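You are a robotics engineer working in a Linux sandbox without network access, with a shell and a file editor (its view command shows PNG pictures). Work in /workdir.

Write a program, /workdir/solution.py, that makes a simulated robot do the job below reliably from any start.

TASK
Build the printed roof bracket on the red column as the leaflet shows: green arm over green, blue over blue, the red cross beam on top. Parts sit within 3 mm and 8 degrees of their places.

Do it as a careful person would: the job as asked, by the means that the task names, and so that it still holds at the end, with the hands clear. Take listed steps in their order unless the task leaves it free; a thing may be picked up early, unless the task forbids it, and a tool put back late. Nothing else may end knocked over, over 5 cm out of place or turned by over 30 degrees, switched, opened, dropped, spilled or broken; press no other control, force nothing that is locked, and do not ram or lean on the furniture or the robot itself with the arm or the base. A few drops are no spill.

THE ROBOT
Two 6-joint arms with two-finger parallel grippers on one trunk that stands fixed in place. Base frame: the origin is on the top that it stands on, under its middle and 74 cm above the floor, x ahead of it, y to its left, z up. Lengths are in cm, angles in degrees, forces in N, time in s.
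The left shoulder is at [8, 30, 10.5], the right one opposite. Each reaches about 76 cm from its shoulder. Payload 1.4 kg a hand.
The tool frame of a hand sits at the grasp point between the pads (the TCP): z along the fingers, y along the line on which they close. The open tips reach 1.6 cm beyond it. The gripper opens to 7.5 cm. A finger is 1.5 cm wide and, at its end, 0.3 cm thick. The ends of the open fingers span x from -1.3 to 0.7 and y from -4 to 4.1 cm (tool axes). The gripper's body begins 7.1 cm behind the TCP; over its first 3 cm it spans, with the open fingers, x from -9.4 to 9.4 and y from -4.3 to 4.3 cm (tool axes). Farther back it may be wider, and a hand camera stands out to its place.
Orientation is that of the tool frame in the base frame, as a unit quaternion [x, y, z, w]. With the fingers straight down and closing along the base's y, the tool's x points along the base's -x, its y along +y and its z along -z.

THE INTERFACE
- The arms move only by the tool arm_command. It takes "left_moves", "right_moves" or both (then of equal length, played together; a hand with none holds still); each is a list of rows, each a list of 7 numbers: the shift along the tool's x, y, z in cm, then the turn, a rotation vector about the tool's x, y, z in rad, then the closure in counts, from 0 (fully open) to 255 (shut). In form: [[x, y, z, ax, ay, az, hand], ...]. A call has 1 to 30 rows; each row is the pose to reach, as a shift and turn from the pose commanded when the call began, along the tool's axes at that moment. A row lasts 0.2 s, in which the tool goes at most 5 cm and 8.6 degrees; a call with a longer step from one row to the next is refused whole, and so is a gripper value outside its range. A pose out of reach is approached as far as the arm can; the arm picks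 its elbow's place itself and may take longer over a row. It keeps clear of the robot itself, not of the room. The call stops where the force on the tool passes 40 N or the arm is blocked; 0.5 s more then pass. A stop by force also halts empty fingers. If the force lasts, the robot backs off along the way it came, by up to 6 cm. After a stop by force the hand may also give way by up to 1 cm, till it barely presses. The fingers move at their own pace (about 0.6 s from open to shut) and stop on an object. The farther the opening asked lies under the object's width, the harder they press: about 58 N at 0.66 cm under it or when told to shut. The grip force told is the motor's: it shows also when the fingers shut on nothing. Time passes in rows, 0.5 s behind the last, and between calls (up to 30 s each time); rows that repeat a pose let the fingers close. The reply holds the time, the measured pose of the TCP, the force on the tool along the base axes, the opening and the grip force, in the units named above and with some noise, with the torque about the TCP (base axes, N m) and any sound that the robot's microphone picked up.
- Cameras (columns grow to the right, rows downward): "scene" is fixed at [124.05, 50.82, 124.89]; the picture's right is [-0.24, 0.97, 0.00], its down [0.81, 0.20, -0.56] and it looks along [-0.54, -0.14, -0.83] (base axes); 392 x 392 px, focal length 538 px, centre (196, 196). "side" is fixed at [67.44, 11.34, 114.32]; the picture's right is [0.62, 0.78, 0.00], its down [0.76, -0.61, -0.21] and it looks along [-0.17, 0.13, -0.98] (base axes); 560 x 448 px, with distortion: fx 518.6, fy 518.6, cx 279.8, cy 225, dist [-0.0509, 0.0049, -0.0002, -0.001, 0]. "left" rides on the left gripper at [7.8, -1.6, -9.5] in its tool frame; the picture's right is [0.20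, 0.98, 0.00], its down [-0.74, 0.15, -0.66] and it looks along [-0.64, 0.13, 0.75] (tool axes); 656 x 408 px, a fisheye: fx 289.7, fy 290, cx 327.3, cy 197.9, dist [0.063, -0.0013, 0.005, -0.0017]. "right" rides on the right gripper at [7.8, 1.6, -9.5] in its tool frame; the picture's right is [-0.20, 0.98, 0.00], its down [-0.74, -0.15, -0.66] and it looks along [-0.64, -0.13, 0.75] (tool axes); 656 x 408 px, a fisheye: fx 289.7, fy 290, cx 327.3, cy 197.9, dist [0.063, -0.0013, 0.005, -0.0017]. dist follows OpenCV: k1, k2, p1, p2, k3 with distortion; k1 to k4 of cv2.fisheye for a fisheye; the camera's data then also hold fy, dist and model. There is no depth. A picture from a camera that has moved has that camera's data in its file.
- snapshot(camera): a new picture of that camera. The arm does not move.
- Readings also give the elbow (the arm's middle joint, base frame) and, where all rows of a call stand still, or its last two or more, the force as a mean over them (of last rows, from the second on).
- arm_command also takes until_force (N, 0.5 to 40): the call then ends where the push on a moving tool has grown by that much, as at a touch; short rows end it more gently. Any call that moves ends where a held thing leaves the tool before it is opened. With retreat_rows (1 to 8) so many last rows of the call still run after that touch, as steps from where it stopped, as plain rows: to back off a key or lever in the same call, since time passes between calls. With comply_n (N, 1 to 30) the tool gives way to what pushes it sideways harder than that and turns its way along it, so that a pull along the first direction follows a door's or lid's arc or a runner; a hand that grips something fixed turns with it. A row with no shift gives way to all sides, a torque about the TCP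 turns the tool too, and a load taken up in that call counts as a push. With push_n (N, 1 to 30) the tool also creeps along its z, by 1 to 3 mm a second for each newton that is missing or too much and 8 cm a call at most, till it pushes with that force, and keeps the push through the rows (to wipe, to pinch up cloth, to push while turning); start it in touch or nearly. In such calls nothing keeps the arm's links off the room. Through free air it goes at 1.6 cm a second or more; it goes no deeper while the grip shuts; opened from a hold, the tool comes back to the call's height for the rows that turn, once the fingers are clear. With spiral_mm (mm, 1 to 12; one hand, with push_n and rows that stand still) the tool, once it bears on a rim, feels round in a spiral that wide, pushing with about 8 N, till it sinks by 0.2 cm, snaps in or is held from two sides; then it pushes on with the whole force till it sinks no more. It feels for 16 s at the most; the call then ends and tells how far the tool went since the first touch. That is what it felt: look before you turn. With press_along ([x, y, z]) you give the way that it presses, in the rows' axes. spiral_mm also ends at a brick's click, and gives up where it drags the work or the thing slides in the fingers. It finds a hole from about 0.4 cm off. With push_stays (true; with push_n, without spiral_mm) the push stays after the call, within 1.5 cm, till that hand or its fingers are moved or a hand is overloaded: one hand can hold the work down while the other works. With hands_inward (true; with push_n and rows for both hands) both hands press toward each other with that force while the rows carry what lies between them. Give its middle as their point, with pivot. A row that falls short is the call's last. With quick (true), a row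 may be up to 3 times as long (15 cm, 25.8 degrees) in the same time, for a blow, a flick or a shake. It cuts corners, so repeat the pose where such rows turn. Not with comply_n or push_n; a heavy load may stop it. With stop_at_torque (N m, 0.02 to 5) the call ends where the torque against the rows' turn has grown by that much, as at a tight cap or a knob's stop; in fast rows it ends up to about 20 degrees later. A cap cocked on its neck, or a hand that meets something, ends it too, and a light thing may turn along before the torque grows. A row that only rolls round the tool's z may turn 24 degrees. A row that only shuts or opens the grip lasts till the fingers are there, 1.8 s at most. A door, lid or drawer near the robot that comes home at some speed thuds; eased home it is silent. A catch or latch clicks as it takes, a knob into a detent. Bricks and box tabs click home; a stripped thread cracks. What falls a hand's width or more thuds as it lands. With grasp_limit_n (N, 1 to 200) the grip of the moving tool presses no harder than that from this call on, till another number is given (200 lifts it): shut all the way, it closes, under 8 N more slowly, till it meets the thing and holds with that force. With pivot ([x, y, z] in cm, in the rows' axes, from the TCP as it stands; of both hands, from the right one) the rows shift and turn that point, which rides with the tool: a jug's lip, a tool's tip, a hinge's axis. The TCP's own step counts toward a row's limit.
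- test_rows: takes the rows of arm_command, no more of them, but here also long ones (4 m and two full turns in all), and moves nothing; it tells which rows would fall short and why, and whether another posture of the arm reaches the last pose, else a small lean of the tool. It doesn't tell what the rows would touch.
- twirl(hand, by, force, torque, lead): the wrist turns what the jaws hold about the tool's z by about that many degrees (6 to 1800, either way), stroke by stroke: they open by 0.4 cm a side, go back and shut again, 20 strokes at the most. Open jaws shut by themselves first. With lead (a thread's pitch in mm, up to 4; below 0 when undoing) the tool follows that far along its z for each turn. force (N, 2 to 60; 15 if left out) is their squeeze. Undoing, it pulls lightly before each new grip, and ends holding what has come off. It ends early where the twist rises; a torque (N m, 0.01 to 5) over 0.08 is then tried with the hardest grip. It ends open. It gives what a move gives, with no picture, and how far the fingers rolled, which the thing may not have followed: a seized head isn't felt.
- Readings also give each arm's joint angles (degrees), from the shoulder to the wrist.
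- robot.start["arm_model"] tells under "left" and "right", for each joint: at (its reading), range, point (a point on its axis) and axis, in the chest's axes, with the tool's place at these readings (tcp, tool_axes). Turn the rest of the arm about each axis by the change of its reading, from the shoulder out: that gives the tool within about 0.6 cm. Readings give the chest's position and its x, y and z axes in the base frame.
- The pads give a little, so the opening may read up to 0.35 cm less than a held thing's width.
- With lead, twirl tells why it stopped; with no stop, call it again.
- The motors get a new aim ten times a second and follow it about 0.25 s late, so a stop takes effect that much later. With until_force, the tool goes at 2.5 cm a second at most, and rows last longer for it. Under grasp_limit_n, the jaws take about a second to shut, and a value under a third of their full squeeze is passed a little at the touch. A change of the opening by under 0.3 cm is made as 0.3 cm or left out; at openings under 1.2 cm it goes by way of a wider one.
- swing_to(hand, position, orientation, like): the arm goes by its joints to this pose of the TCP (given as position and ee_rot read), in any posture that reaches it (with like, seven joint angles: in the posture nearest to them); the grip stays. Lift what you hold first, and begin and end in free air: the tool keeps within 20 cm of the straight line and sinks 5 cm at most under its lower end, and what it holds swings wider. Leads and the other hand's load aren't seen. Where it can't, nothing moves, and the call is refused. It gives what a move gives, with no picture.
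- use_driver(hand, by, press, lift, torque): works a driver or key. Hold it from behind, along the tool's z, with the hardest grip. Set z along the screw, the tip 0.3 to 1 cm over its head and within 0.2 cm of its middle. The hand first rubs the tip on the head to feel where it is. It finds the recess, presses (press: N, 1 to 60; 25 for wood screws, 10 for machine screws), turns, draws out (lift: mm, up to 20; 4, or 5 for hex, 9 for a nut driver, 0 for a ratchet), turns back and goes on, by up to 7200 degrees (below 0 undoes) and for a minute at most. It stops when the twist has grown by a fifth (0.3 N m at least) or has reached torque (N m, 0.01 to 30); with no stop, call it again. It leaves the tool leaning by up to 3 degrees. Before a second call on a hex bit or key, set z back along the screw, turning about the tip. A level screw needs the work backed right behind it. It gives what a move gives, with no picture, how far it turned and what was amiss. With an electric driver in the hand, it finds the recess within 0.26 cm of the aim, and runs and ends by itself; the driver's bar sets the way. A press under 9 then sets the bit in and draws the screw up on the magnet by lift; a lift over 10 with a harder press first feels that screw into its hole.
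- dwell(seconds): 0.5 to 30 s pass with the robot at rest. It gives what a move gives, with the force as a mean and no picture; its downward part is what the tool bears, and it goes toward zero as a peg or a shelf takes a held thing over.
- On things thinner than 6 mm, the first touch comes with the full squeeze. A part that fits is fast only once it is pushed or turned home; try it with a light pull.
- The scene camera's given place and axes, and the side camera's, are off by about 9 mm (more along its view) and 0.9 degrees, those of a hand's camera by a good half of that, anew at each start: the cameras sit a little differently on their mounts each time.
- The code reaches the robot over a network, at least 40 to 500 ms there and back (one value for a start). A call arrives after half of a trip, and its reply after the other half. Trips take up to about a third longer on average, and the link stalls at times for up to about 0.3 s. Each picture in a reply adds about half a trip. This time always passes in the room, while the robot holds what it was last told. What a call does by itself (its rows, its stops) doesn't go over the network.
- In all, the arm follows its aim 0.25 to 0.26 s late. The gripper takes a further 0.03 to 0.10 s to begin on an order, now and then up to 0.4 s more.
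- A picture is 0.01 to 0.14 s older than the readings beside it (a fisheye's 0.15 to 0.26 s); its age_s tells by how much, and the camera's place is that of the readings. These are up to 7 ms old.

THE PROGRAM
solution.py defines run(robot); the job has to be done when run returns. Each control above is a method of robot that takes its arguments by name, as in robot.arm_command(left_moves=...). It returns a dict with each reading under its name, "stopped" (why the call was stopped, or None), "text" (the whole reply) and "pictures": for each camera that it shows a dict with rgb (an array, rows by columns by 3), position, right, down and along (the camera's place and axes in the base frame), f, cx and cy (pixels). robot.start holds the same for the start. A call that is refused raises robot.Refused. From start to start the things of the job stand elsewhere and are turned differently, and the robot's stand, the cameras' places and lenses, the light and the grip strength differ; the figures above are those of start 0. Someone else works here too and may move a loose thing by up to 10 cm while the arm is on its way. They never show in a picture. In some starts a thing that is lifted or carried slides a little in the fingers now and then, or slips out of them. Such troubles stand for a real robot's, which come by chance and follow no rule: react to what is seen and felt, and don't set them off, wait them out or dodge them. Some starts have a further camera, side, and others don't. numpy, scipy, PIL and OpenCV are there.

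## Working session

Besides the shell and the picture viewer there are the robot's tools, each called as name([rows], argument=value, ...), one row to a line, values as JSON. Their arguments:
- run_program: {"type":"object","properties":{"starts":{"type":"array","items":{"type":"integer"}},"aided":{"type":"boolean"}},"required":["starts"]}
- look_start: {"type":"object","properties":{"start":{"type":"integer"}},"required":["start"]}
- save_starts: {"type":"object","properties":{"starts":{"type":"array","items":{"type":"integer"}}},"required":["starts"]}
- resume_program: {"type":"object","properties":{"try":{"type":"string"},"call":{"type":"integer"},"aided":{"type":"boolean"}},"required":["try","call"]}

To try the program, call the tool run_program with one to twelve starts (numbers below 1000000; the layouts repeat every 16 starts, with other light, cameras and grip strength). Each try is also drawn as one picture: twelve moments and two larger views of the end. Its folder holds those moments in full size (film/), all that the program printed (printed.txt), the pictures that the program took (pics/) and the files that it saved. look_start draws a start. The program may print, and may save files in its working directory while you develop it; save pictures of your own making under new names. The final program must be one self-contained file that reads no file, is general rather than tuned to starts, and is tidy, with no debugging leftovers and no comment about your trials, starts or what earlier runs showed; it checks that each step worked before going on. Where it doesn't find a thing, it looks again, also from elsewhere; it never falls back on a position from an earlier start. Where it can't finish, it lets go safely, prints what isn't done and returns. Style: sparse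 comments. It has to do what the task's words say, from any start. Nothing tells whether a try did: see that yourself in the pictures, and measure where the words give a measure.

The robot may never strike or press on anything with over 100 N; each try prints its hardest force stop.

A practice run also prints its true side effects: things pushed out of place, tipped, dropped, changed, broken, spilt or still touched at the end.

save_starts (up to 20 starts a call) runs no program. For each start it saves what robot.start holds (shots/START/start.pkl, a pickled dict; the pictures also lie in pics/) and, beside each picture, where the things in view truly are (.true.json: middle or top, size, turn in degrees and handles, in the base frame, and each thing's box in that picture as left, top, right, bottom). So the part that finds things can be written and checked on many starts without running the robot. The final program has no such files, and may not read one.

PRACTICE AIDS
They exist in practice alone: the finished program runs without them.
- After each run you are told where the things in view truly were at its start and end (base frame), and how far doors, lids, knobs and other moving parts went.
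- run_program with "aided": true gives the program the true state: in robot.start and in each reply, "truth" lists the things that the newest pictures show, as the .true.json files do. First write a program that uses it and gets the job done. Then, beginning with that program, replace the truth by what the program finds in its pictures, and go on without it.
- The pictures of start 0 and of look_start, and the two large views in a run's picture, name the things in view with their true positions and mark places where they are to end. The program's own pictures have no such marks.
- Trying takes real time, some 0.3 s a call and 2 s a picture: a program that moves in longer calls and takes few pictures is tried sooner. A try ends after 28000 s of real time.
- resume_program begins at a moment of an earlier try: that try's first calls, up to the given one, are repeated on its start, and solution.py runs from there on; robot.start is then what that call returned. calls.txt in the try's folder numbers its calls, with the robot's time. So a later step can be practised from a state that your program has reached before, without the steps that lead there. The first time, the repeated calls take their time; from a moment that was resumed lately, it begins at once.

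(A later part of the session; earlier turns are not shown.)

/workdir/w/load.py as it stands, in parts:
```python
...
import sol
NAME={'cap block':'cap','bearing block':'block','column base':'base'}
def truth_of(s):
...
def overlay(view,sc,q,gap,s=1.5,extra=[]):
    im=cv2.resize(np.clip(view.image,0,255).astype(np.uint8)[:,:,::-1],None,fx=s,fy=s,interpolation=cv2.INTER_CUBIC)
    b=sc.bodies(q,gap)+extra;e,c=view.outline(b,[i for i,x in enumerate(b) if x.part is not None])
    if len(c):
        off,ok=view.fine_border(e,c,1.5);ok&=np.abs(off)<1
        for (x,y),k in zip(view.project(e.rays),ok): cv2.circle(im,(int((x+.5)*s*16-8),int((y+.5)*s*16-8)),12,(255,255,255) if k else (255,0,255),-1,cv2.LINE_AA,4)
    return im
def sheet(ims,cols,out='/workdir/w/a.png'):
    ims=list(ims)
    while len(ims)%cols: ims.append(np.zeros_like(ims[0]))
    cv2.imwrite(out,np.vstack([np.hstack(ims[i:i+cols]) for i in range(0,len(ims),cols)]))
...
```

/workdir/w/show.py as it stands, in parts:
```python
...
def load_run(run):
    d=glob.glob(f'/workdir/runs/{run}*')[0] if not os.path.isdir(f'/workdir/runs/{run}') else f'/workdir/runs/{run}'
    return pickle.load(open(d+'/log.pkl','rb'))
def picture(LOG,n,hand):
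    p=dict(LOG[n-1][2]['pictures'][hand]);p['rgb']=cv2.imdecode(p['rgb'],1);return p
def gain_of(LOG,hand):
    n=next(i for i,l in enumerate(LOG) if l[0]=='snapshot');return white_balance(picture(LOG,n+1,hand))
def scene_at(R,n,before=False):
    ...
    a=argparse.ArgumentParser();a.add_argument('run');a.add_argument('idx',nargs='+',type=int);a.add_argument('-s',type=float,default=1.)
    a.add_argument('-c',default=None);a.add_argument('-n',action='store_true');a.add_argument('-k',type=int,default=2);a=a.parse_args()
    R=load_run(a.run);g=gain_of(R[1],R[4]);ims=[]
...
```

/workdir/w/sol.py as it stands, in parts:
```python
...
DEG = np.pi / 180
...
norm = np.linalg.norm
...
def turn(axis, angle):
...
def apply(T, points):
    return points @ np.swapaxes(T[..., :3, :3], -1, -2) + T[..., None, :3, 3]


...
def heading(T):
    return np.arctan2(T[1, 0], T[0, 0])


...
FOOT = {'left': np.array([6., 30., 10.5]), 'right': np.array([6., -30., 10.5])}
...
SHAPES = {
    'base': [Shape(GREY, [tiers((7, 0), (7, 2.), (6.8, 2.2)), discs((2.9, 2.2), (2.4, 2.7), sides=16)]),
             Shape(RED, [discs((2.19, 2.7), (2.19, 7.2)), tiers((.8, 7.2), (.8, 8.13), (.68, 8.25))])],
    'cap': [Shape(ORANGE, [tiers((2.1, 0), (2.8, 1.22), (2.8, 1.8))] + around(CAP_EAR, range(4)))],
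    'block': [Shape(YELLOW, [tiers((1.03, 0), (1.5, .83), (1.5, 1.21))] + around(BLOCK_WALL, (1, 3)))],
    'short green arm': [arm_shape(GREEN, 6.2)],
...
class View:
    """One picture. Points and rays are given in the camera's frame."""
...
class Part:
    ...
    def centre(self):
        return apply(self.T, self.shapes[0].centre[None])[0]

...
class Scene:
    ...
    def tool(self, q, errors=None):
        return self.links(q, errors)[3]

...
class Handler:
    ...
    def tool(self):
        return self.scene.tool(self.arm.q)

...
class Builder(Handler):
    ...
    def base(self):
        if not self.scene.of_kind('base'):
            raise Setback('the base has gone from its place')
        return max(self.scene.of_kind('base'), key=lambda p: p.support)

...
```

View /workdir/w/a.png

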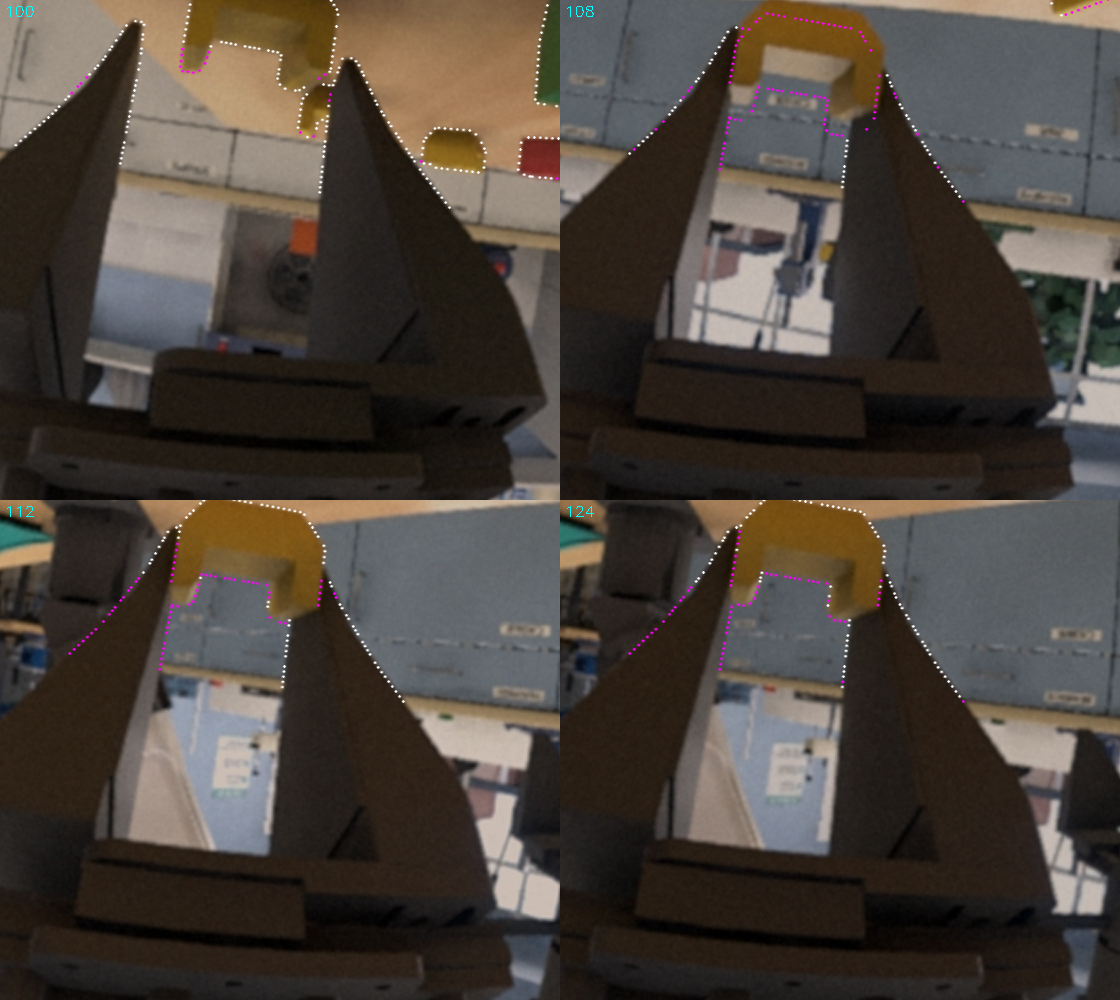

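```bash
cd /workdir && sed -n '/^ 131/,/^ 212.*SETBACK/p' runs/013_start4/dev.txt | cut -c1-130 | grep -v "PUT\|gap" | awk 'NR<24 || (NR>26 && NR<42) || NR>78'; cd w; python show.py 013_start4 139 147 166 206 212 202 -s 1.2 -c 100,20,560,340 -k 3
```

```text
 131  281.7   look n=15  B:0.67/63
 131  281.7 DRAG block [74.36 42.6  -0.02] r 69.5 [-9.83 -1.81  0.  ] [  5.  72.  35.  16.   2. -91.]
 133  292.2     travel 1 free 2.9 [-0.22  0.52 -1.21  0.74  0.1   0.06]
 135  294.9   look n=15 
 137  299.7     glide [0.1 -0.7 -0.6 -0.1 0.1 -0.0]
 138  301.4     glide [-0.9 -1.4 -6.0 0.1 0.8 -0.1]
 139  301.4   look n=15  B:0.70/86
 142  305.7     home 0.88 [-0.0 0.9 2.1 0.1 0.1 -0.2]
 143  308.0     glide [2.6 2.0 6.4 0.2 -0.9 -0.1]
 144  313.4     glide [8.4 2.9 11.1 0.3 -2.3 -0.4]
 145  316.1     glide [1.1 2.5 -5.4 -0.0 0.3 -0.4]
 147  317.6   look n=15  B:0.61/59
 147  317.6 DRAGGED [64.96 41.66 -0.01] [ 0. -0.  1.] (0.6101694915254238, 59) 28
 147  317.6 PICK 0.8 block [64.96 41.66 -0.01] grasp [-0.74  0.    1.96] lean 38 [ 7. 62. 38. 45. 18. 25.]
 149  329.5     travel 3 free 0.6 [-0.16 -1.36  2.72 -1.61 -0.26 -0.37]
 151  330.9   look n=15 
 151  330.9 SETBACK no room for the fingers at the block
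 151  330.9 DRAG block [64.97 41.7  -0.01] r 60.1 [-8.07 -3.98  0.  ] [  2.  62.  41.  40.  17. -67.]
 152  339.6     travel 2 free 1.4 [ 0.1  -0.75  1.64 -0.77  0.09  0.08]
 154  341.7   look n=15 
 156  345.9     glide [-0.2 -1.6 -2.8 -0.1 0.3 -0.0]
 157  347.5     glide [-0.1 -0.9 -2.7 0.1 0.3 -0.1]
 158  347.5   look n=15 
 164  361.9     glide [-2.9 2.1 -2.2 0.1 0.2 -0.0]
 166  363.3   look n=15  B:0.64/74
 166  363.3 SETBACK the block does not show where it was
 167  367.1 DRAG block [56.57 39.09 -0.01] r 51.4 [-2.46  1.71  0.  ] [  2.  34.  92.  14.   9. -78.]
 168  371.1     travel 1 free 3.0 [-0.23  0.35  0.18 -0.03  0.21  0.02]
 170  373.8   look n=15  B:0.53/32
 172  378.5     glide [0.6 -0.0 2.4 -0.2 -0.4 0.1]
 173  380.1     glide [0.5 -0.7 0.7 0.1 -0.0 -0.1]
 174  380.1   look n=15  B:0.68/87
 174  380.1     home 0.39 [-0.2 0.3 2.9 0.2 -0.1 0.1]
 175  383.1     glide [2.9 0.5 5.0 0.5 -1.0 0.1]
 176  385.8     glide [5.7 -0.7 3.2 0.5 -1.2 0.1]
 177  388.5     glide [-1.6 -0.7 -8.4 0.3 0.9 0.1]
 179  390.0   look n=15  P:0.68/102
 179  390.0 DRAGGED [53.73 39.43 -0.02] [-0. -0.  1.] (0.7209302325581395, 43) 9
```

View /workdir/w/a.png

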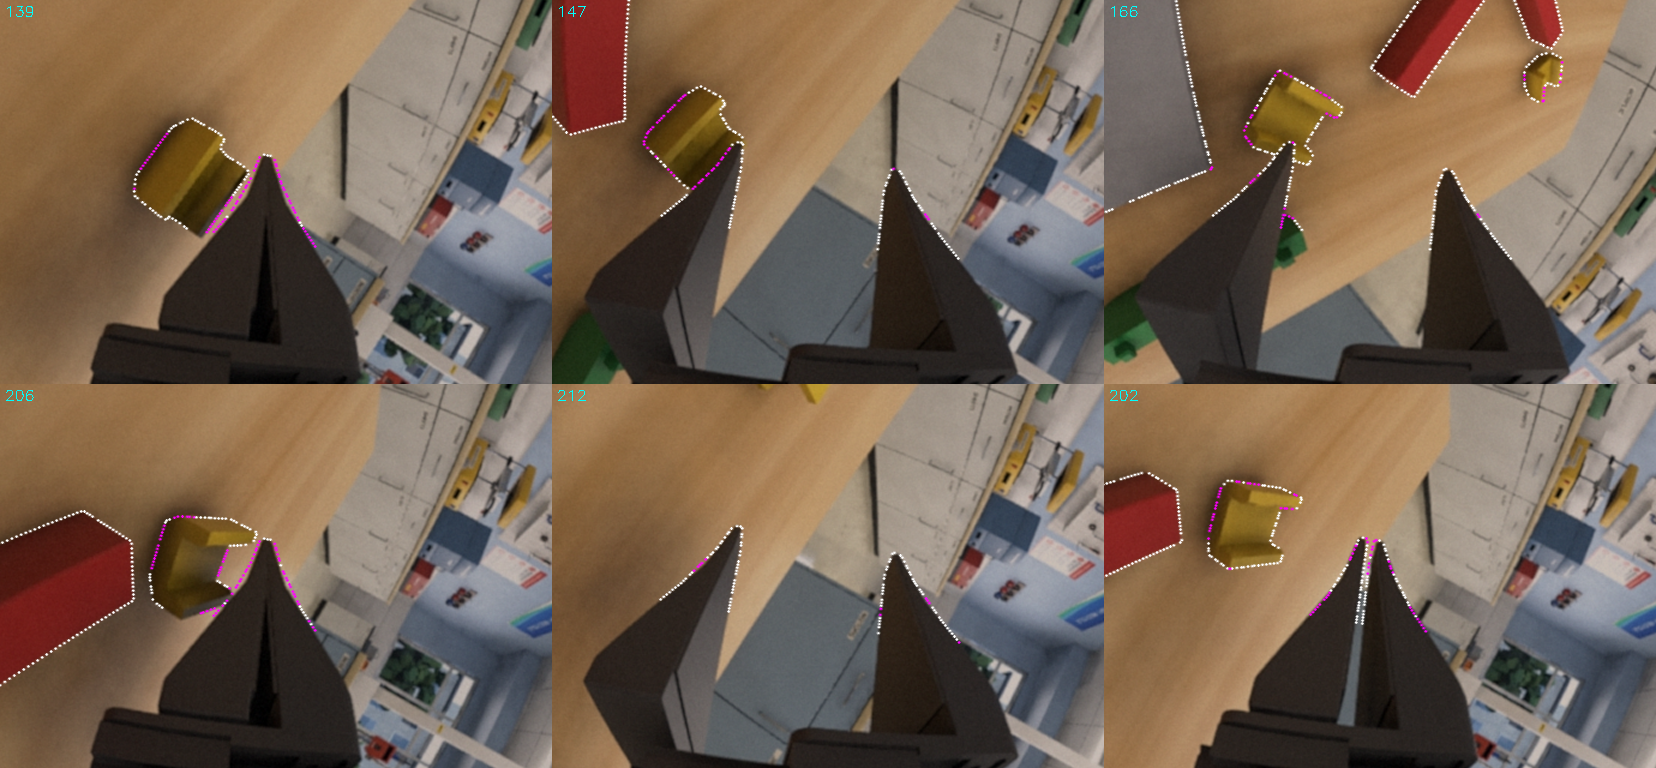

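```bash
cd /workdir && grep -v "glide\|travel\|home\|gap" runs/013_start6/dev.txt | cut -c1-150 | awk '/SETBACK|PICK|PLACED|WIGGLE|tipped|AUDIT|SEARCH|DRAG/ || $1>455' | head -90
```

```text
  30   60.4 PICK 0.8 block [33.22 31.63 -0.01] grasp [-0.49  0.    2.04] lean 7 [  6.   7. 121.  46.   5.  50.]
  49   96.5 PICK 0.8 block [54.37 29.14  0.  ] grasp [ 0.57 -0.    1.97] lean 15 [-2. 47. 61. 55. -2. -5.]
  69  133.6 PICK 0.8 block [63.25 31.79 -0.01] grasp [-0.74  0.    1.96] lean 38 [-4. 54. 53. 42. 24. 34.]
  91  169.7 PICK 0.8 block [58.57 29.91  0.  ] grasp [-0.64  0.    2.14] lean 23 [-1. 50. 55. 52.  7. 19.]
 111  200.0 PICK 0.8 block [63.83 41.37 -0.02] grasp [0.   0.74 1.96] lean 37 [10. 50. 60. 30.  0. -1.]
 130  231.0 DRAG block [70.79 34.59 -0.03] r 65.0 [-9.98 -0.71  0.  ] [  0.  58.  56.  18.   2. -91.]
 142  256.5 SETBACK the block does not show where it was
 142  256.5 SEARCH ['block']
 145  265.9 PICK 0.8 block [61.02 34.17 -0.  ] grasp [0.   0.64 2.14] lean 23 [ 4. 58. 40. 56. -1. -3.]
 155  284.6 SETBACK out of reach
 165  300.5 PICK cap [18.63 -1.02  0.  ] grasp [ 2.09 -0.    2.74] lean 8 [-68.  16. 107.  49.  -7. -41.]
 189  345.6 WIGGLE cap [1.0 0.7 5.8 0.0 0.0 0.0]
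 189  345.6 SETBACK the cap does not go in
 200  360.7     tipped 0.00
 202  367.4 WIGGLE cap [-1.3 -1.2 0.4 0.0 0.0 0.0]
 205  371.2 PLACED 0 cap [-1.6 -0.4 0.2 0.1 -0.5 -0.1] goal [-0.0 0.0 0.0 -0.0 -0.0 0.0] (0.8861788617886179, 123)
 205  371.2 PICK short green arm [32.84 17.95  0.02] grasp [-5.49  0.    2.49] lean 7 [-30.   6. 121.  49.   5.  62.]
 225  403.5     tipped 0.00
 230  410.0 PLACED 1 short green arm [-2.5 -0.0 0.3 1.0 -0.9 0.2] goal [-1.9 -0.3 0.4 -0.0 -0.0 0.1] (0.9534883720930233, 86)
 230  410.0 PICK short blue arm [33.78 10.36  0.01] grasp [4.3  0.   1.96] lean 30 [-35.  17. 109.  43.  27.  67.]
 258  450.8     tipped 0.02
 262  456.0 PLACED 2 short blue arm [0.2 1.2 0.2 -1.1 -0.5 0.4] goal [0.1 1.1 0.2 -0.0 -0.0 0.0] (0.9324324324324325, 74)
 262  456.0 PICK 0.8 cross beam [71.61 61.66  0.01] grasp [-9.78  0.    2.06] lean 45 [25. 59. 48. 26.  0. -2.]
 283  499.3 PICK 0.8 block [62.15 22.21  0.  ] grasp [ 0.7  -0.    2.06] lean 30 [-10.  56.  47.  48.  12.  21.]
 302  532.4 PICK block [28.57 -0.23 -0.01] grasp [ 0.64 -0.    2.14] lean 22 [-56.  18. 107.  36.  12.  34.]
 327  569.2     tipped 0.08
 331  574.7 PLACED 3 block [-0.7 -0.6 0.7 0.6 -0.7 -0.0] goal [-1.1 -0.2 0.7 -0.0 0.0 0.0] (0.9047619047619048, 63)
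 331  574.7 PICK block [12.31  9.12 -0.02] grasp [-0.1   0.    2.45] lean -22 [-65.  22. 109.  68.  -9.  12.]
 353  610.9     tipped 0.00
 357  615.6 PLACED 6 block [0.0 -2.0 -0.6 1.3 0.4 -0.5] goal [-0.1 -1.6 -0.6 0.0 0.0 -0.0] (0.9253731343283582, 67)
 357  615.6 PICK block [50.82 19.99 -0.02] grasp [-0.   -0.57  1.97] lean 15 [-13.  42.  70.  57. -13. -52.]
 365  632.2 SETBACK the block does not show where it was
 366  635.3 SEARCH ['block']
 369  641.5 PICK block [43.61 12.42 -0.  ] grasp [0.   0.57 1.97] lean 15 [-25.  30.  89.  45.  -7. -21.]
 377  657.5 SETBACK the block does not show where it was
 378  660.6 SEARCH ['block']
 381  665.4 PICK block [32.2   8.14  0.02] grasp [0.   0.57 1.97] lean 15 [-40.  15. 111.  39.   5.  25.]
 402  703.3     tipped 0.07
 406  708.8 PLACED 4 block [0.6 1.9 0.7 -1.1 -0.6 -0.5] goal [0.1 1.7 0.6 -0.0 -0.0 -0.0] (0.9701492537313433, 67)
 406  708.8 PICK block [43.6  12.37  0.01] grasp [-0.57  0.    1.97] lean 15 [-26.  33.  84.  56.  12.  68.]
 424  739.4     tipped 0.10
 428  744.9 PLACED 5 block [2.2 0.0 -0.7 -0.8 0.7 -0.7] goal [1.7 0.0 -0.7 0.0 -0.0 -0.0] (0.8309859154929577, 71)
 428  744.9 PICK long green arm [16.03 23.91 -0.02] grasp [0.93 0.   2.12] lean 15 [-26. -34. 151.  54.  11.  56.]
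 453  779.8     tipped 0.03
 457  784.7   look n=15 
 457  784.7 PLACED 7 long green arm [-1.9 0.2 0.1 0.7 -1.0 0.0] goal [-2.1 -0.0 0.1 -0.0 -0.0 0.0] (0.9380530973451328, 113)
 457  784.7 PICK long blue arm [26.43 19.19  0.  ] grasp [8.26 0.   1.86] lean 37 [-23.  -5. 137.  28.  31.  55.]
 460  790.3   look n=15  C0:0.69/26
 465  797.3   look n=15  P:0.48/33
 468  803.2 PUT [44.42 39.6  12.72]
 470  809.3   look n=15 held 0.65/123 [-0.5 0.5 -0.3 0.1 0.1 -0.2] LB:0.65/123 B6:0.00/99 B:0.45/29
 470  809.3 SETBACK the base does not show where it was
 470  809.3 PUT [44.43 39.6  12.71]
 472  811.4   look n=15 held 0.67/121 [-0.5 0.6 -0.3 0.2 0.1 -0.3] LB:0.67/121 B6:0.00/99 B:0.43/28
 472  811.4 SETBACK the base does not show where it was
 472  811.4 PUT [44.42 39.6  12.71]
 474  813.3   look n=15 held 0.68/122 [-0.5 0.5 -0.3 0.2 0.1 -0.2] LB:0.68/122 B6:0.00/99 B:0.48/27
 474  813.3 SETBACK the base does not show where it was
 474  813.3 PUT [44.42 39.6  12.72]
 476  815.3   look n=15 held 0.66/121 [-0.5 0.5 -0.3 0.2 0.1 -0.2] LB:0.66/121 B6:0.00/99
 476  815.3 SETBACK the base does not show where it was
 476  815.3 PUT [44.42 39.6  12.72]
 478  817.3   look n=15 held 0.67/121 [-0.5 0.5 -0.3 0.2 0.1 -0.2] LB:0.67/121 B6:0.00/99
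 478  817.3 SETBACK the base does not show where it was
 478  817.3 PUT [44.42 39.6  12.72]
 480  819.3   look n=15 held 0.66/121 [-0.5 0.6 -0.3 0.3 0.1 -0.2] LB:0.66/121 B6:0.00/99
 480  819.3 SETBACK the base does not show where it was
 480  819.3 PUT [44.42 39.6  12.72]
 482  821.3   look n=15 held 0.68/121 [-0.5 0.5 -0.3 0.3 0.1 -0.2] LB:0.68/121 B6:0.00/99
 482  821.3 SETBACK the base does not show where it was
 482  821.3 PUT [44.42 39.6  12.72]
 484  823.4   look n=15 held 0.65/121 [-0.5 0.5 -0.2 0.3 0.1 -0.2] LB:0.65/121 B6:0.00/99
 484  823.4 SETBACK the base does not show where it was
 484  823.4 PUT [44.42 39.6  12.72]
 486  825.4   look n=15 held 0.64/121 [-0.5 0.6 -0.3 0.3 0.1 -0.2] LB:0.64/121 B6:0.00/99
 486  825.4 SETBACK the base does not show where it was
 486  825.4 PUT [44.42 39.6  12.72]
 488  827.3   look n=15 held 0.64/121 [-0.4 0.6 -0.2 0.3 0.1 -0.2] LB:0.64/121 B6:0.00/99
 488  827.3 SETBACK the base does not show where it was
 488  827.3 PUT [44.42 39.6  12.72]
 490  829.3   look n=15 held 0.64/121 [-0.5 0.5 -0.3 0.3 0.0 -0.2] LB:0.64/121 B6:0.00/99
 490  829.3 SETBACK the base does not show where it was
 490  829.3 Traceback (most recent call last):
  File "solution.py", line 1870, in build
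    if self.advance():
       ~~~~~~~~~~~~^^
  File "solution.py", line 1844, in advance
    self.fill(i)
    ~~~~~~~~~^^^
  File "solution.py", line 1917, in g
```

```bash
cd /workdir && grep -v "glide\|travel\|home\|gap" runs/013_start0/dev.txt | cut -c1-130 | awk '/SETBACK|PICK|PLACED|WIGGLE|AUDIT|SEARCH|DRAG|held 0.[0-5]/' | head -60; echo; grep -v "glide\|travel\|home\|gap" runs/013_start2/dev.txt | cut -c1-130 | awk '/SETBACK|PICK|PLACED|WIGGLE|AUDIT|SEARCH|DRAG|held 0.[0-5]/' | head -40
```

```text
  30   65.6 PICK 0.8 block [32.65 44.64 -0.01] grasp [ 0.4 -0.   2.1] lean 0 [ 22.  18. 108.  51.  -1. -44.]
  52  105.2 PICK 0.8 block [56.27 28.36 -0.  ] grasp [-0.57  0.    1.97] lean 15 [-2. 53. 49. 59.  1. 11.]
  68  138.1   look n=15 held 0.55/58 [0.1 0.3 -0.6 0.2 -1.3 0.1] B:0.55/58 B:0.53/19
  75  149.6 DRAG block [70.49 32.86 -0.02] r 64.6 [-9.99 -0.44  0.  ] [  3.  65.  37.  36.   5. 100.]
  92  187.5 DRAGGED [60.9  32.53 -0.01] [ 0. -0.  1.] (0.8409090909090909, 44) 16
  92  187.5 PICK 0.8 block [60.9  32.53 -0.01] grasp [ 0.21 -0.    2.18] lean -15 [  -6.   58.   44.   67.   12. -116.]
 118  243.5 DRAG block [73.67 37.27 -0.01] r 68.1 [-9.94 -1.07  0.  ] [  5.  68.  35.  27.  -9. -96.]
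 122  258.2 SETBACK the block does not show where it was
 122  258.2 SEARCH ['block']
 125  265.7 DRAG block [72.86 36.9   0.  ] r 67.2 [-9.95 -1.03  0.  ] [   6.   68.   35.   29.  -19. -106.]
 133  286.1 SETBACK the block does not show where it was
 133  286.1 SEARCH ['block']
 136  293.6 PICK 0.8 block [65.58 34.57  0.01] grasp [-0.74  0.    1.96] lean 38 [ 2. 55. 52. 33.  6. 11.]
 157  332.7 PICK cap [26.25 -5.12 -0.  ] grasp [ 2.24 -0.    2.59] lean 22 [ -54.   35.   78.   68.  -25. -104.]
 182  384.9 WIGGLE cap [1.6 -0.2 5.6 0.0 0.0 0.0]
 182  384.9 SETBACK the cap does not go in
 196  406.1 PLACED 0 cap [-0.9 0.1 0.1 0.1 -0.2 0.1] goal [0.0 0.0 0.0 0.0 -0.0 0.0] (0.9090909090909091, 110)
 196  406.1 PICK short green arm [41.11 10.21  0.01] grasp [ 5.49 -0.    2.49] lean 7 [-30.  23.  97.  48.  -1.  12.]
 220  447.8 PLACED 1 short green arm [-0.5 0.9 0.2 0.3 -0.4 -0.9] goal [-1.0 0.2 0.2 0.0 -0.0 -0.0] (0.9418604651162791, 86)
 220  447.8 PICK short blue arm [54.75 22.77 -0.01] grasp [-4.36  0.    2.04] lean 23 [-10.  56.  44.  57. -15. -32.]
 243  491.4 WIGGLE short blue arm [0.3 0.1 1.1 0.0 0.0 0.0]
 249  499.0 PLACED 2 short blue arm [0.9 0.1 0.3 -0.7 -0.3 -0.2] goal [0.5 0.3 0.3 -0.0 -0.0 0.0] (1.0, 62)
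 249  499.0 PICK block [46.05 21.62  0.01] grasp [ 0.64 -0.    2.14] lean 22 [-11.  22. 102.  30.  -7.  -9.]
 280  547.5 PLACED 3 block [-0.4 0.1 0.4 0.1 -0.2 -0.3] goal [-0.3 0.5 0.4 0.0 -0.0 0.0] (0.9464285714285714, 56)
 280  547.5 PICK block [13.03 10.62 -0.01] grasp [ 0.64 -0.    2.14] lean 23 [-65. -22. 146.  33. -15. -29.]
 296  579.3   look n=15 held 0.53/62 [1.5 0.2 -0.4 0.2 -1.3 0.1] B:0.53/62 B:0.68/28
 300  585.5   look n=15 held 0.00/99 [1.5 0.2 -0.4 0.2 -1.3 0.1] B:0.00/99
 300  585.5 SETBACK the block does not show in the fingers as it should
 303  590.5   look n=15 held 0.54/61 [1.6 0.3 -0.5 0.3 -1.7 0.0] B:0.54/61
 307  596.5   look n=15 held 0.48/61 [1.5 0.3 -0.4 0.3 -1.9 0.1] B:0.48/61
 307  596.5 SETBACK the block does not show in the fingers as it should
 310  601.2   look n=15 held 0.56/61 [1.7 0.3 -0.5 0.3 -2.3 0.1] B:0.56/61
 314  607.2   look n=15 held 0.53/60 [1.6 0.3 -0.4 0.4 -2.5 0.0] B:0.53/60
 329  626.2 PLACED 6 block [0.7 0.6 0.2 0.6 0.0 0.2] goal [-0.7 0.1 0.1 -0.0 -0.0 -0.0] (1.0, 62)
 329  626.2 PICK block [29.54 33.59 -0.  ] grasp [ 0.57 -0.    1.97] lean 15 [  9.  -5. 133.  37. -11. -38.]
 337  639.7 SETBACK the block does not show where it was
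 338  643.1 SEARCH ['block']
 341  649.3 PICK block [16.29 -8.39 -0.01] grasp [-0.57  0.    1.97] lean 15 [-75.  24.  96.  40.  -3.   4.]
 349  666.5 SETBACK the block does not show where it was
 350  669.9 SEARCH ['block']
 353  675.1 PICK block [13.36  2.86 -0.  ] grasp [ 0.57 -0.    1.97] lean 15 [-74.   1. 126.  34.  -5.  -4.]
 361  689.9 SETBACK the block does not show where it was
 362  693.0 SEARCH ['block']
 365  698.4 PICK block [20.86  7.28  0.02] grasp [-0.57  0.    1.97] lean 15 [-56.  -1. 128.  35.  -8. -16.]
 373  713.9 SETBACK the block does not show where it was
 374  717.2 SEARCH ['block']
 377  723.4 PICK block [32.89  7.94 -0.02] grasp [ 0.57 -0.    2.22] lean 15 [-39.  15. 109.  37.   1.  15.]
 394  756.3   look n=15 held 0.00/99 [-1.4 0.4 -1.4 0.2 -0.6 0.4] B:0.00/99 B:0.57/21
 394  756.3 SETBACK the block does not show in the fingers as it should
 401  767.6   look n=15 held 0.47/57 [-1.0 0.3 -1.8 -0.0 -1.3 0.5] B:0.47/57 B:0.68/37 B:0.59/22
 401  767.6 SETBACK the block does not show in the fingers as it should
 408  778.5   look n=15 held 0.00/99 [-0.9 0.3 -1.7 -0.1 -1.5 0.5] B:0.00/99
 408  778.5 SETBACK the block does not show in the fingers as it should
 411  783.7   look n=15 held 0.59/37 [-1.0 0.3 -1.6 0.0 -1.5 0.5] B6:0.00/99 B:0.59/37 B:0.69/26
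 415  789.7   look n=15 held 0.46/56 [-0.9 0.3 -1.9 0.0 -2.0 0.6] B:0.46/56 B:0.67/21
 415  789.7 SETBACK the block does not show in the fingers as it should
 422  800.6   look n=15 held 0.00/99 [-0.9 0.3 -1.7 -0.1 -2.1 0.6] B:0.00/99
 422  800.6 SETBACK the block does not show in the fingers as it should
 425  805.7   look n=15 held 0.46/37 [-0.8 0.4 -1.7 0.0 -1.9 0.5] B6:0.00/99 B:0.46/37
 425  805.7 SETBACK the block does not show in the fingers as it should

  30   62.5 PICK 0.8 block [53.2  22.41  0.01] grasp [-0.57  0.    1.97] lean 15 [-10.  49.  58.  67.  12.  62.]
  53  104.0 PICK 0.8 block [65.72 27.58 -0.01] grasp [ 0.74 -0.    1.96] lean 38 [ -1.  55.  51.  37. -10. -15.]
  69  134.4   look n=15 held 0.52/48 [-0.1 0.3 -0.2 0.3 -0.3 -0.2] B:0.52/48 SB:0.64/25 P:0.00/99
  76  146.2 DRAG block [73.57 39.13 -0.01] r 68.2 [-9.91 -1.34  0.  ] [12. 70. 36. 24. -5. 84.]
  91  176.2 DRAGGED [64.55 38.54 -0.01] [ 0. -0.  1.] (0.7692307692307693, 52) 25
  91  176.2 PICK 0.8 block [64.55 38.54 -0.01] grasp [-0.74  0.    1.96] lean 38 [ 10.  53.  54.  36. -12. -17.]
 115  220.3 DRAG block [74.69 56.44 -0.01] r 73.6 [-9.14  4.06  0.  ] [ 20.  75.  34.   8. -11. -99.]
 129  249.3 SETBACK the block does not show where it was
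 129  249.3 SEARCH ['block']
 131  255.5 DRAG block [66.69 58.4  -0.01] r 67.0 [-2.95 -0.52  0.  ] [30. 69. 34. 30. -4. 83.]
 144  283.8 DRAGGED [63.2  57.38 -0.02] [-0.  0.  1.] (0.5211267605633803, 71) 22
 144  283.8 PICK 0.8 block [63.2  57.38 -0.02] grasp [0.   0.78 1.86] lean 45 [23. 58. 50. 27.  9.  6.]
 153  305.9 SETBACK the block does not show where it was
 154  309.1 SEARCH ['block']
 159  320.2 PICK 1.0827433388230814 block [62.75 57.13 -0.  ] grasp [0.06 0.78 2.18] lean 44 [25. 54. 57. 22.  1. 10.]
 174  351.1   look n=15 held 0.00/99 [-0.0 0.0 0.0 0.0 0.0 -0.0] B:0.00/99
 174  351.1 SETBACK the block does not show in the fingers as it should
 176  354.3   look n=15 held 0.00/99 [-0.0 0.0 0.0 0.0 0.0 -0.0] B:0.00/99
 176  354.3 SETBACK the block does not show in the fingers as it should
 178  358.0   look n=15 held 0.00/99 [-0.0 0.0 0.0 0.0 0.0 -0.0] B:0.00/99
 178  358.0 SETBACK the block does not show in the fingers as it should
 180  363.9   look n=15 held 0.00/99 [-0.0 0.0 0.0 0.0 0.0 -0.0] P:0.00/99 B:0.00/99
 180  363.9 SETBACK the block does not show in the fingers as it should
 182  370.6   look n=15 held 0.00/99 [-0.0 0.0 0.0 0.0 0.0 -0.0] B:0.00/99
 182  370.6 SETBACK the block does not show in the fingers as it should
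 184  377.6   look n=15 held 0.00/99 [-0.0 0.0 0.0 0.0 0.0 -0.0] P:0.00/99 B:0.00/99
 184  377.6 SETBACK the block does not show in the fingers as it should
 186  383.7   look n=15 held 0.00/99 [-0.0 0.0 0.0 0.0 0.0 -0.0] B:0.00/99
 186  383.7 SETBACK the block does not show in the fingers as it should
 188  386.8   look n=15 held 0.00/99 [-0.0 0.0 0.0 0.0 0.0 -0.0] B:0.00/99
 188  386.8 SETBACK the block does not show in the fingers as it should
 190  390.1   look n=15 held 0.53/59 [-1.5 -0.2 -1.6 -0.7 1.6 1.2] B:0.53/59
 197  401.7 DRAG block [80.6  44.51 -0.01] r 76.0 [-7.85 -1.53  0.  ] [12. 83. 28. -5.  9. 80.]
 210  426.9 DRAGGED [73.08 42.93 -0.01] [-0.  0.  1.] (0.7924528301886793, 53) 22
 210  426.9 DRAG block [73.08 42.93 -0.01] r 68.3 [-9.82 -1.89  0.  ] [  7.  67.  42.  21.   2. -91.]
 224  462.7 SETBACK the block does not show where it was
```

```bash
cd /workdir/w && cat > multi.py <<'E'
# multi.py [-s -c -k -n] run:idx ... ; overlay of the state BEFORE the look if idx ends with b
from show import *
a=argparse.ArgumentParser();a.add_argument('items',nargs='+');a.add_argument('-s',type=float,default=1.)
a.add_argument('-c',default=None);a.add_argument('-n',action='store_true');a.add_argument('-k',type=int,default=2);a=a.parse_args()
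ims=[];RR={}
for it in a.items:
    run,n=it.split(':');run=run.replace('/','_start');b=n.endswith('b');n=int(n.rstrip('b'))
    R=RR.setdefault(run,None) or load_run(run);RR[run]=R;g=gain_of(R[1],R[4])
    sc,q,gap=scene_at(R,n,b);v=View(picture(R[1],n,R[4]),g)
    im=cv2.resize(np.clip(v.image,0,255).astype(np.uint8)[:,:,::-1],None,fx=a.s,fy=a.s,interpolation=cv2.INTER_CUBIC) if a.n else overlay(v,sc,q,gap,a.s)
    if a.c: x0,y0,x1,y1=[int(int(x)*a.s) for x in a.c.split(',')];im=im[y0:y1,x0:x1]
    im=np.ascontiguousarray(im);cv2.putText(im,it,(4,16),0,.5,(255,255,0),1);ims.append(im)
sheet(ims,min(a.k,len(ims)))
E
grep -A12 "^ 329.*PICK" ../runs/013_start0/dev.txt | cut -c1-120;  python multi.py -s 2 -c 230,90,430,260 -k 4 013/0:337b 013/0:349b 013/0:361b 013/6:365b 013/0:394 013/0:415 013/2:174 013/2:190
```

```text
 329  626.2 PICK block [29.54 33.59 -0.  ] grasp [ 0.57 -0.    1.97] lean 15 [  9.  -5. 133.  37. -11. -38.]
 330  630.7     travel 1 free 2.7 [-0.27  0.37 -0.28  0.09 -0.28  0.12]
 332  631.9   look n=15  P:0.57/105
 333  634.8     glide [1.1 -1.3 0.3 0.1 -0.1 0.1]
 334  636.0     home 0.46 [0.4 -0.2 -0.3 0.1 -0.0 0.0]
 335  637.9     glide [0.5 -0.3 0.1 0.1 0.0 0.0]
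 336  639.7     glide [-0.6 0.9 0.2 0.1 0.0 0.1]
 337  639.7   look n=15  B:0.47/86
 337  639.7 SETBACK the block does not show where it was
 338  643.1 SEARCH ['block']
 340  649.3     travel 1 free 2.8 [-0.43  0.35 -0.02 -0.39  0.13  0.59]
 341  649.3   look n=15 
 341  649.3 PICK block [16.29 -8.39 -0.01] grasp [-0.57  0.    1.97] lean 15 [-75.  24.  96.  40.  -3.   4.]
```

View /workdir/w/a.png

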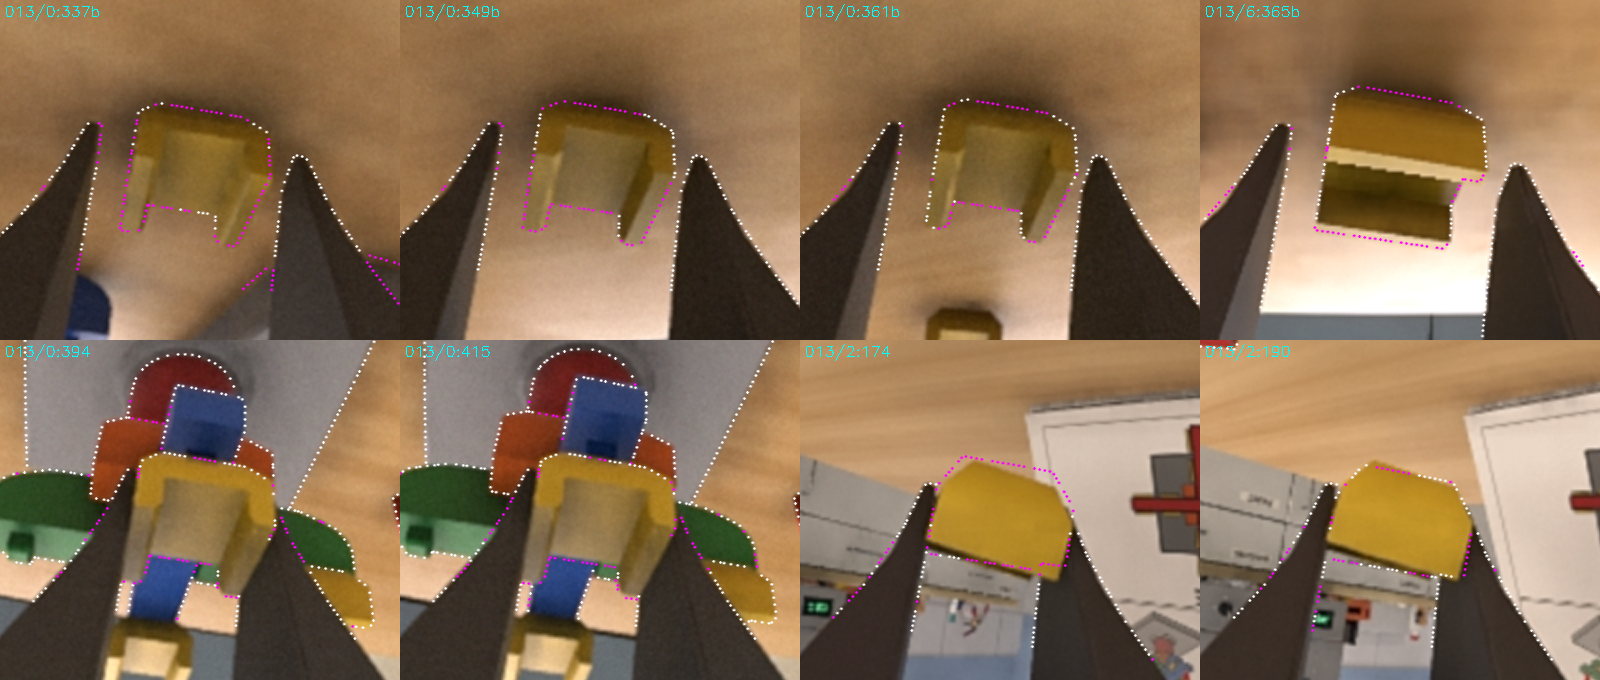

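```bash
cd /workdir/w && cat > rel.py <<'E'
# believed minus true position of the held part relative to the base, at each picture near the base (mm; radial, tangential, z, yaw)
from show import *
for run in sys.argv[1:]:
    R=load_run(run.replace('/','_start'));st,LOG,ST,leaf,h=R;out=[]
    for n,q,gap,err,parts in ST:
        held=[p for p in parts if p[3]];base=[p for p in parts if p[0]=='base']
        tr=LOG[n-1][2].get('truth')
        if not held or not base or not tr: continue
        sc,q,gap=scene_at(R,n);k=held[0][0];T=sc.tool(q)@held[0][1];B=base[0][1]
        c=apply(T,SHAPES[k][0].centre[None])[0]
        if norm(c[:2]-B[:2,3])>11: continue
        t=[x for x in tr if NAME.get(x['name'],x['name'])==k];tb=[x for x in tr if x['name']=='column base']
        if not t or not tb: continue
        t=min(t,key=lambda x:norm(np.array(x['centre'])-c));tb=tb[0]
        th=heading(B)-tb['yaw']*DEG;th=(th+np.pi/4)%(np.pi/2)-np.pi/4
        d=np.array(t['centre'])-[*tb['centre'][:2],0];d=turn(Z,th)[:3,:3]@d
        e=(c-B[:3,3]*(1,1,0))-d;a=np.arctan2(*(B[:2,3]-FOOT[h][:2])[::-1]);e=turn(Z,-a)[:3,:3]@e
        y=(heading(T)-th-t['yaw']*DEG+np.pi/4)%(np.pi/2)-np.pi/4
        out.append('%d %s z%.1f [%.1f %.1f %.1f] y%.1f'%(n,''.join(w[0] for w in k.split()[:2]).upper(),T[2,3],*(10*e),y/DEG))
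    print(run,' | '.join(out))
E
python rel.py 013/6 013/0 012/11; sed -n '/^ 177/,/^ 205/p' ../runs/013_start6/dev.txt | cut -c1-110
```

```text
013/6 178 C z13.7 [-0.5 0.6 1.8] y-1.1 | 182 C z8.9 [-1.0 0.8 1.6] y-0.8 | 192 C z13.8 [-0.9 0.8 2.1] y-1.0 | 196 C z8.8 [-1.2 0.4 1.3] y-0.1 | 218 SG z15.7 [-0.4 2.0 2.7] y-0.6 | 222 SG z10.7 [0.2 0.9 1.9] y-0.7 | 243 SB z14.2 [-0.6 0.9 1.6] y-0.4 | 247 SB z11.9 [0.1 0.8 0.6] y-0.7 | 318 B z18.0 [0.3 0.6 1.0] y-0.4 | 322 B z12.8 [0.5 0.5 1.6] y-0.9 | 347 B z15.2 [-0.2 0.1 1.0] y-0.4 | 351 B z12.6 [-0.6 0.3 1.6] y-0.2 | 393 B z18.3 [0.6 1.3 1.2] y-0.2 | 397 B z12.6 [-0.3 1.2 0.7] y-0.5 | 418 B z17.7 [-0.9 1.1 1.4] y-0.9 | 422 B z12.6 [-0.8 0.6 1.7] y0.1 | 442 LG z16.9 [-0.4 0.7 1.6] y-0.9 | 446 LG z14.0 [-0.7 1.2 1.1] y-0.9 | 470 LB z16.4 [0.2 0.7 1.0] y-0.2 | 472 LB z16.5 [0.6 0.2 1.2] y-0.0 | 474 LB z16.4 [0.3 0.1 1.0] y-0.0 | 476 LB z16.5 [-0.2 0.3 1.4] y-0.1 | 478 LB z16.5 [-0.3 0.4 1.5] y-0.1 | 480 LB z16.5 [-0.3 0.4 1.6] y-0.1 | 482 LB z16.5 [-0.3 0.4 1.6] y-0.1 | 484 LB z16.5 [-0.3 0.4 1.6] y-0.1 | 486 LB z16.5 [-0.2 0.4 1.7] y-0.1 | 488 LB z16.5 [0.1 0.3 1.2] y-0.1 | 490 LB z16.5 [-0.2 0.4 1.3] y-0.1
013/0 173 C z13.1 [-1.0 -1.3 1.7] y0.1 | 177 C z8.7 [-0.6 -0.7 0.9] y0.3 | 185 C z13.8 [-0.7 -0.8 1.5] y0.1 | 189 C z8.7 [-0.4 -0.9 0.9] y0.1 | 208 SG z15.4 [-0.6 0.1 -0.0] y-0.6 | 212 SG z10.7 [-0.5 -0.7 -0.2] y-0.4 | 234 SB z15.1 [0.0 -1.0 0.7] y-0.7 | 238 SB z11.9 [-0.7 -0.7 1.2] y0.1 | 263 B z18.1 [-0.6 -0.4 0.7] y-0.4 | 267 B z12.6 [-0.7 -0.2 1.3] y0.1 | 296 B z17.9 [-1.7 0.0 1.7] y-0.0 | 300 B z12.5 [-0.8 -0.1 1.5] y0.1 | 303 B z17.1 [-1.1 0.4 2.4] y0.1 | 307 B z12.5 [-0.5 0.1 1.4] y-0.4 | 310 B z17.0 [-1.0 0.8 1.3] y0.1 | 314 B z12.6 [-0.5 0.7 1.8] y-0.2 | 390 B z16.6 [-1.4 1.7 0.9] y-0.3 | 394 B z12.5 [-0.8 0.9 0.8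] y0.2 | 397 B z17.1 [-1.1 0.7 0.9] y-0.7 | 401 B z12.6 [-1.1 1.2 1.6] y0.1 | 404 B z16.6 [-0.5 1.6 1.2] y0.1 | 408 B z12.5 [-1.0 1.3 1.9] y0.1 | 411 B z16.6 [-1.3 1.3 1.0] y0.1 | 415 B z12.7 [-0.5 1.5 2.1] y0.1 | 418 B z16.6 [-0.4 1.0 2.0] y-0.6 | 422 B z12.7 [-0.3 1.1 1.1] y-0.1 | 425 B z16.6 [-0.5 1.2 1.6] y0.0 | 427 B z16.6 [-0.5 1.1 1.6] y-0.0
012/11 64 C z13.7 [0.1 -0.3 1.9] y-0.6 | 68 C z8.8 [0.5 0.2 1.9] y-1.0 | 74 C z8.2 [0.2 -0.1 1.9] y-1.1 | 77 C z13.4 [0.6 -0.4 2.3] y-0.7 | 81 C z8.6 [0.3 -0.5 1.4] y-0.1 | 88 C z7.4 [0.5 0.0 1.6] y-0.2 | 108 SG z14.9 [0.2 -0.3 0.5] y-0.1 | 112 SG z10.7 [-0.3 -0.1 0.6] y-0.1 | 117 SG z9.1 [0.2 -0.5 0.9] y-0.2 | 135 SB z14.7 [0.0 0.4 0.3] y0.1 | 139 SB z11.9 [0.0 0.3 -0.1] y0.1 | 143 SB z9.2 [0.7 -0.1 0.1] y-0.0 | 159 B z18.3 [-0.1 0.2 1.3] y-0.8 | 163 B z12.7 [0.3 0.3 1.7] y-0.1 | 171 B z11.5 [0.3 0.2 1.7] y-0.1 | 202 B z17.7 [-1.9 -0.4 1.4] y-1.4 | 206 B z12.5 [-0.3 -0.8 1.0] y-1.1 | 212 B z11.5 [-0.3 -1.0 1.3] y-1.7 | 230 B z17.0 [-0.8 0.5 1.3] y-0.3 | 234 B z12.7 [-0.2 0.9 1.5] y-0.2 | 241 B z11.6 [-0.3 0.6 1.6] y-0.9 | 256 B z18.1 [-0.2 0.6 2.2] y-0.4 | 260 B z12.5 [-0.2 0.8 1.7] y-0.8 | 271 B z11.6 [-0.4 0.9 1.3] y-1.0 | 286 LG z19.1 [-0.3 0.1 2.1] y0.0 | 290 LG z14.0 [-1.1 -0.6 1.6] y-0.3 | 294 LG z12.8 [-0.8 -0.0 1.3] y-1.1 | 310 LB z19.3 [0.4 -0.2 0.7] y-0.7 | 314 LB z15.5 [0.5 0.1 1.5] y-0.9 | 324 LB z12.7 [0.5 -0.0 0.4] y-0.1 | 340 B z21.1 [0.1 -0.2 1.0] y-0.0 | 344 B z16.4 [0.1 -0.1 1.0] y0.1 | 351 B z15.1 [0.0 -0.2 1.3] y-0.1 | 369 B z21.8 [-0.4 -1.1 1.7] y-0.2 | 373 B z16.1 [-0.3 -1.2 1.1] y-0.9 | 384 B z15.0 [-0.5 -3.0 0.5] y-1.0 | 402 B z21.8 [-0.4 0.1 1.2] y-0.2 | 406 B z16.2 [0.1 -0.6 0.8] y-0.4 | 411 B z15.1 [0.4 -0.3 0.9] y-0.3 | 426 B z21.3 [0.8 0.8 0.8] y0.3 | 430 B z16.2 [0.7 1.0 1.4] y0.1 | 433 B z15.2 [-0.0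 1.8 1.6] y0.0 | 449 CB z21.1 [0.5 0.9 1.2] y0.0 | 453 CB z17.6 [1.2 0.1 0.8] y0.0 | 459 CB z16.4 [1.6 -0.4 -0.1] y0.3
 177  327.6     travel 1 free 3.0 [-0.05 -0.22  0.5  -0.17 -0.03 -0.22]
 178  327.6   look n=15 held 0.84/94 [-0.3 0.2 -2.5 -0.1 -0.1 -0.3] B:0.54/37 B:0.48/33 B:0.51/37
 179  330.1     glide [-0.1 0.9 -3.3 -0.2 0.6 0.1]
 180  331.7     glide [-0.6 -0.5 -0.2 0.2 0.0 -0.2]
 181  333.1     glide [0.6 -0.6 1.8 -0.1 -0.3 -0.1]
 182  333.1   look n=15 held 0.74/98 [-0.3 0.1 -2.5 -0.2 -0.1 -0.4] B:0.47/40 B:0.49/35 B:0.53/43
 187  338.5     home 0.29 [0.1 -0.2 0.1 -0.1 -0.1 0.2]
 188  340.2     glide [0.9 0.4 5.6 0.1 -0.6 0.2]
 189  345.6 WIGGLE cap [1.0 0.7 5.8 0.0 0.0 0.0]
 189  345.6 SETBACK the cap does not go in
 190  348.2 PUT [44.54 39.65  7.3 ]
 191  349.7     travel 1 free 3.0 [ 0.    0.01  0.18 -0.01  0.05 -0.09]
 192  349.7   look n=15 held 0.80/66 [-0.2 0.1 -2.5 -0.4 -0.2 -0.4] B:0.54/37 B:0.52/33 B:0.50/36
 193  352.2     glide [-0.0 -0.2 -3.1 0.1 0.5 -0.0]
 194  353.7     glide [-0.1 0.4 -0.4 0.1 -0.0 0.1]
 195  355.1     glide [0.1 -0.4 1.7 -0.3 -0.1 -0.0]
 196  355.1   look n=15 held 0.69/101 [-0.2 0.1 -2.5 -0.4 -0.2 -0.4] B:0.00/99 B:0.51/35 C:0.69/101 B:0.53/43
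 198  357.6     home 0.24 [-0.2 0.0 0.2 0.2 -0.1 -0.2]
 199  359.3     glide [-1.4 -0.0 3.4 0.0 -0.2 -0.1]
 200  360.7     glide [-1.4 -0.8 4.9 0.1 -0.3 -0.2]
 200  360.7     tipped 0.00
 201  361.9     glide [-1.5 -0.8 4.1 0.1 -0.3 -0.2]
 202  367.4 WIGGLE cap [-1.3 -1.2 0.4 0.0 0.0 0.0]
 204  371.2     glide [-1.3 -0.3 2.4 0.3 -0.3 -0.0]
 205  371.2   look n=15  B:0.62/37 B:0.58/31 B:0.49/37
```

```bash
cd /workdir/w && python multi.py -s 1.2 -c 60,0,600,330 -k 3 013/6:470 013/6:179 013/6:183 013/6:195 013/6:205 013/0:177
```

```text
Traceback (most recent call last):
  File "/workdir/w/multi.py", line 9, in <module>
    sc,q,gap=scene_at(R,n,b);v=View(picture(R[1],n,R[4]),g)
                                    ~~~~~~~^^^^^^^^^^^^^
  File "/workdir/w/show.py", line 8, in picture
    p=dict(LOG[n-1][2]['pictures'][hand]);p['rgb']=cv2.imdecode(p['rgb'],1);return p
           ~~~~~~~~~~~~~~~~~~~~~~~^^^^^^
KeyError: 'left'
```

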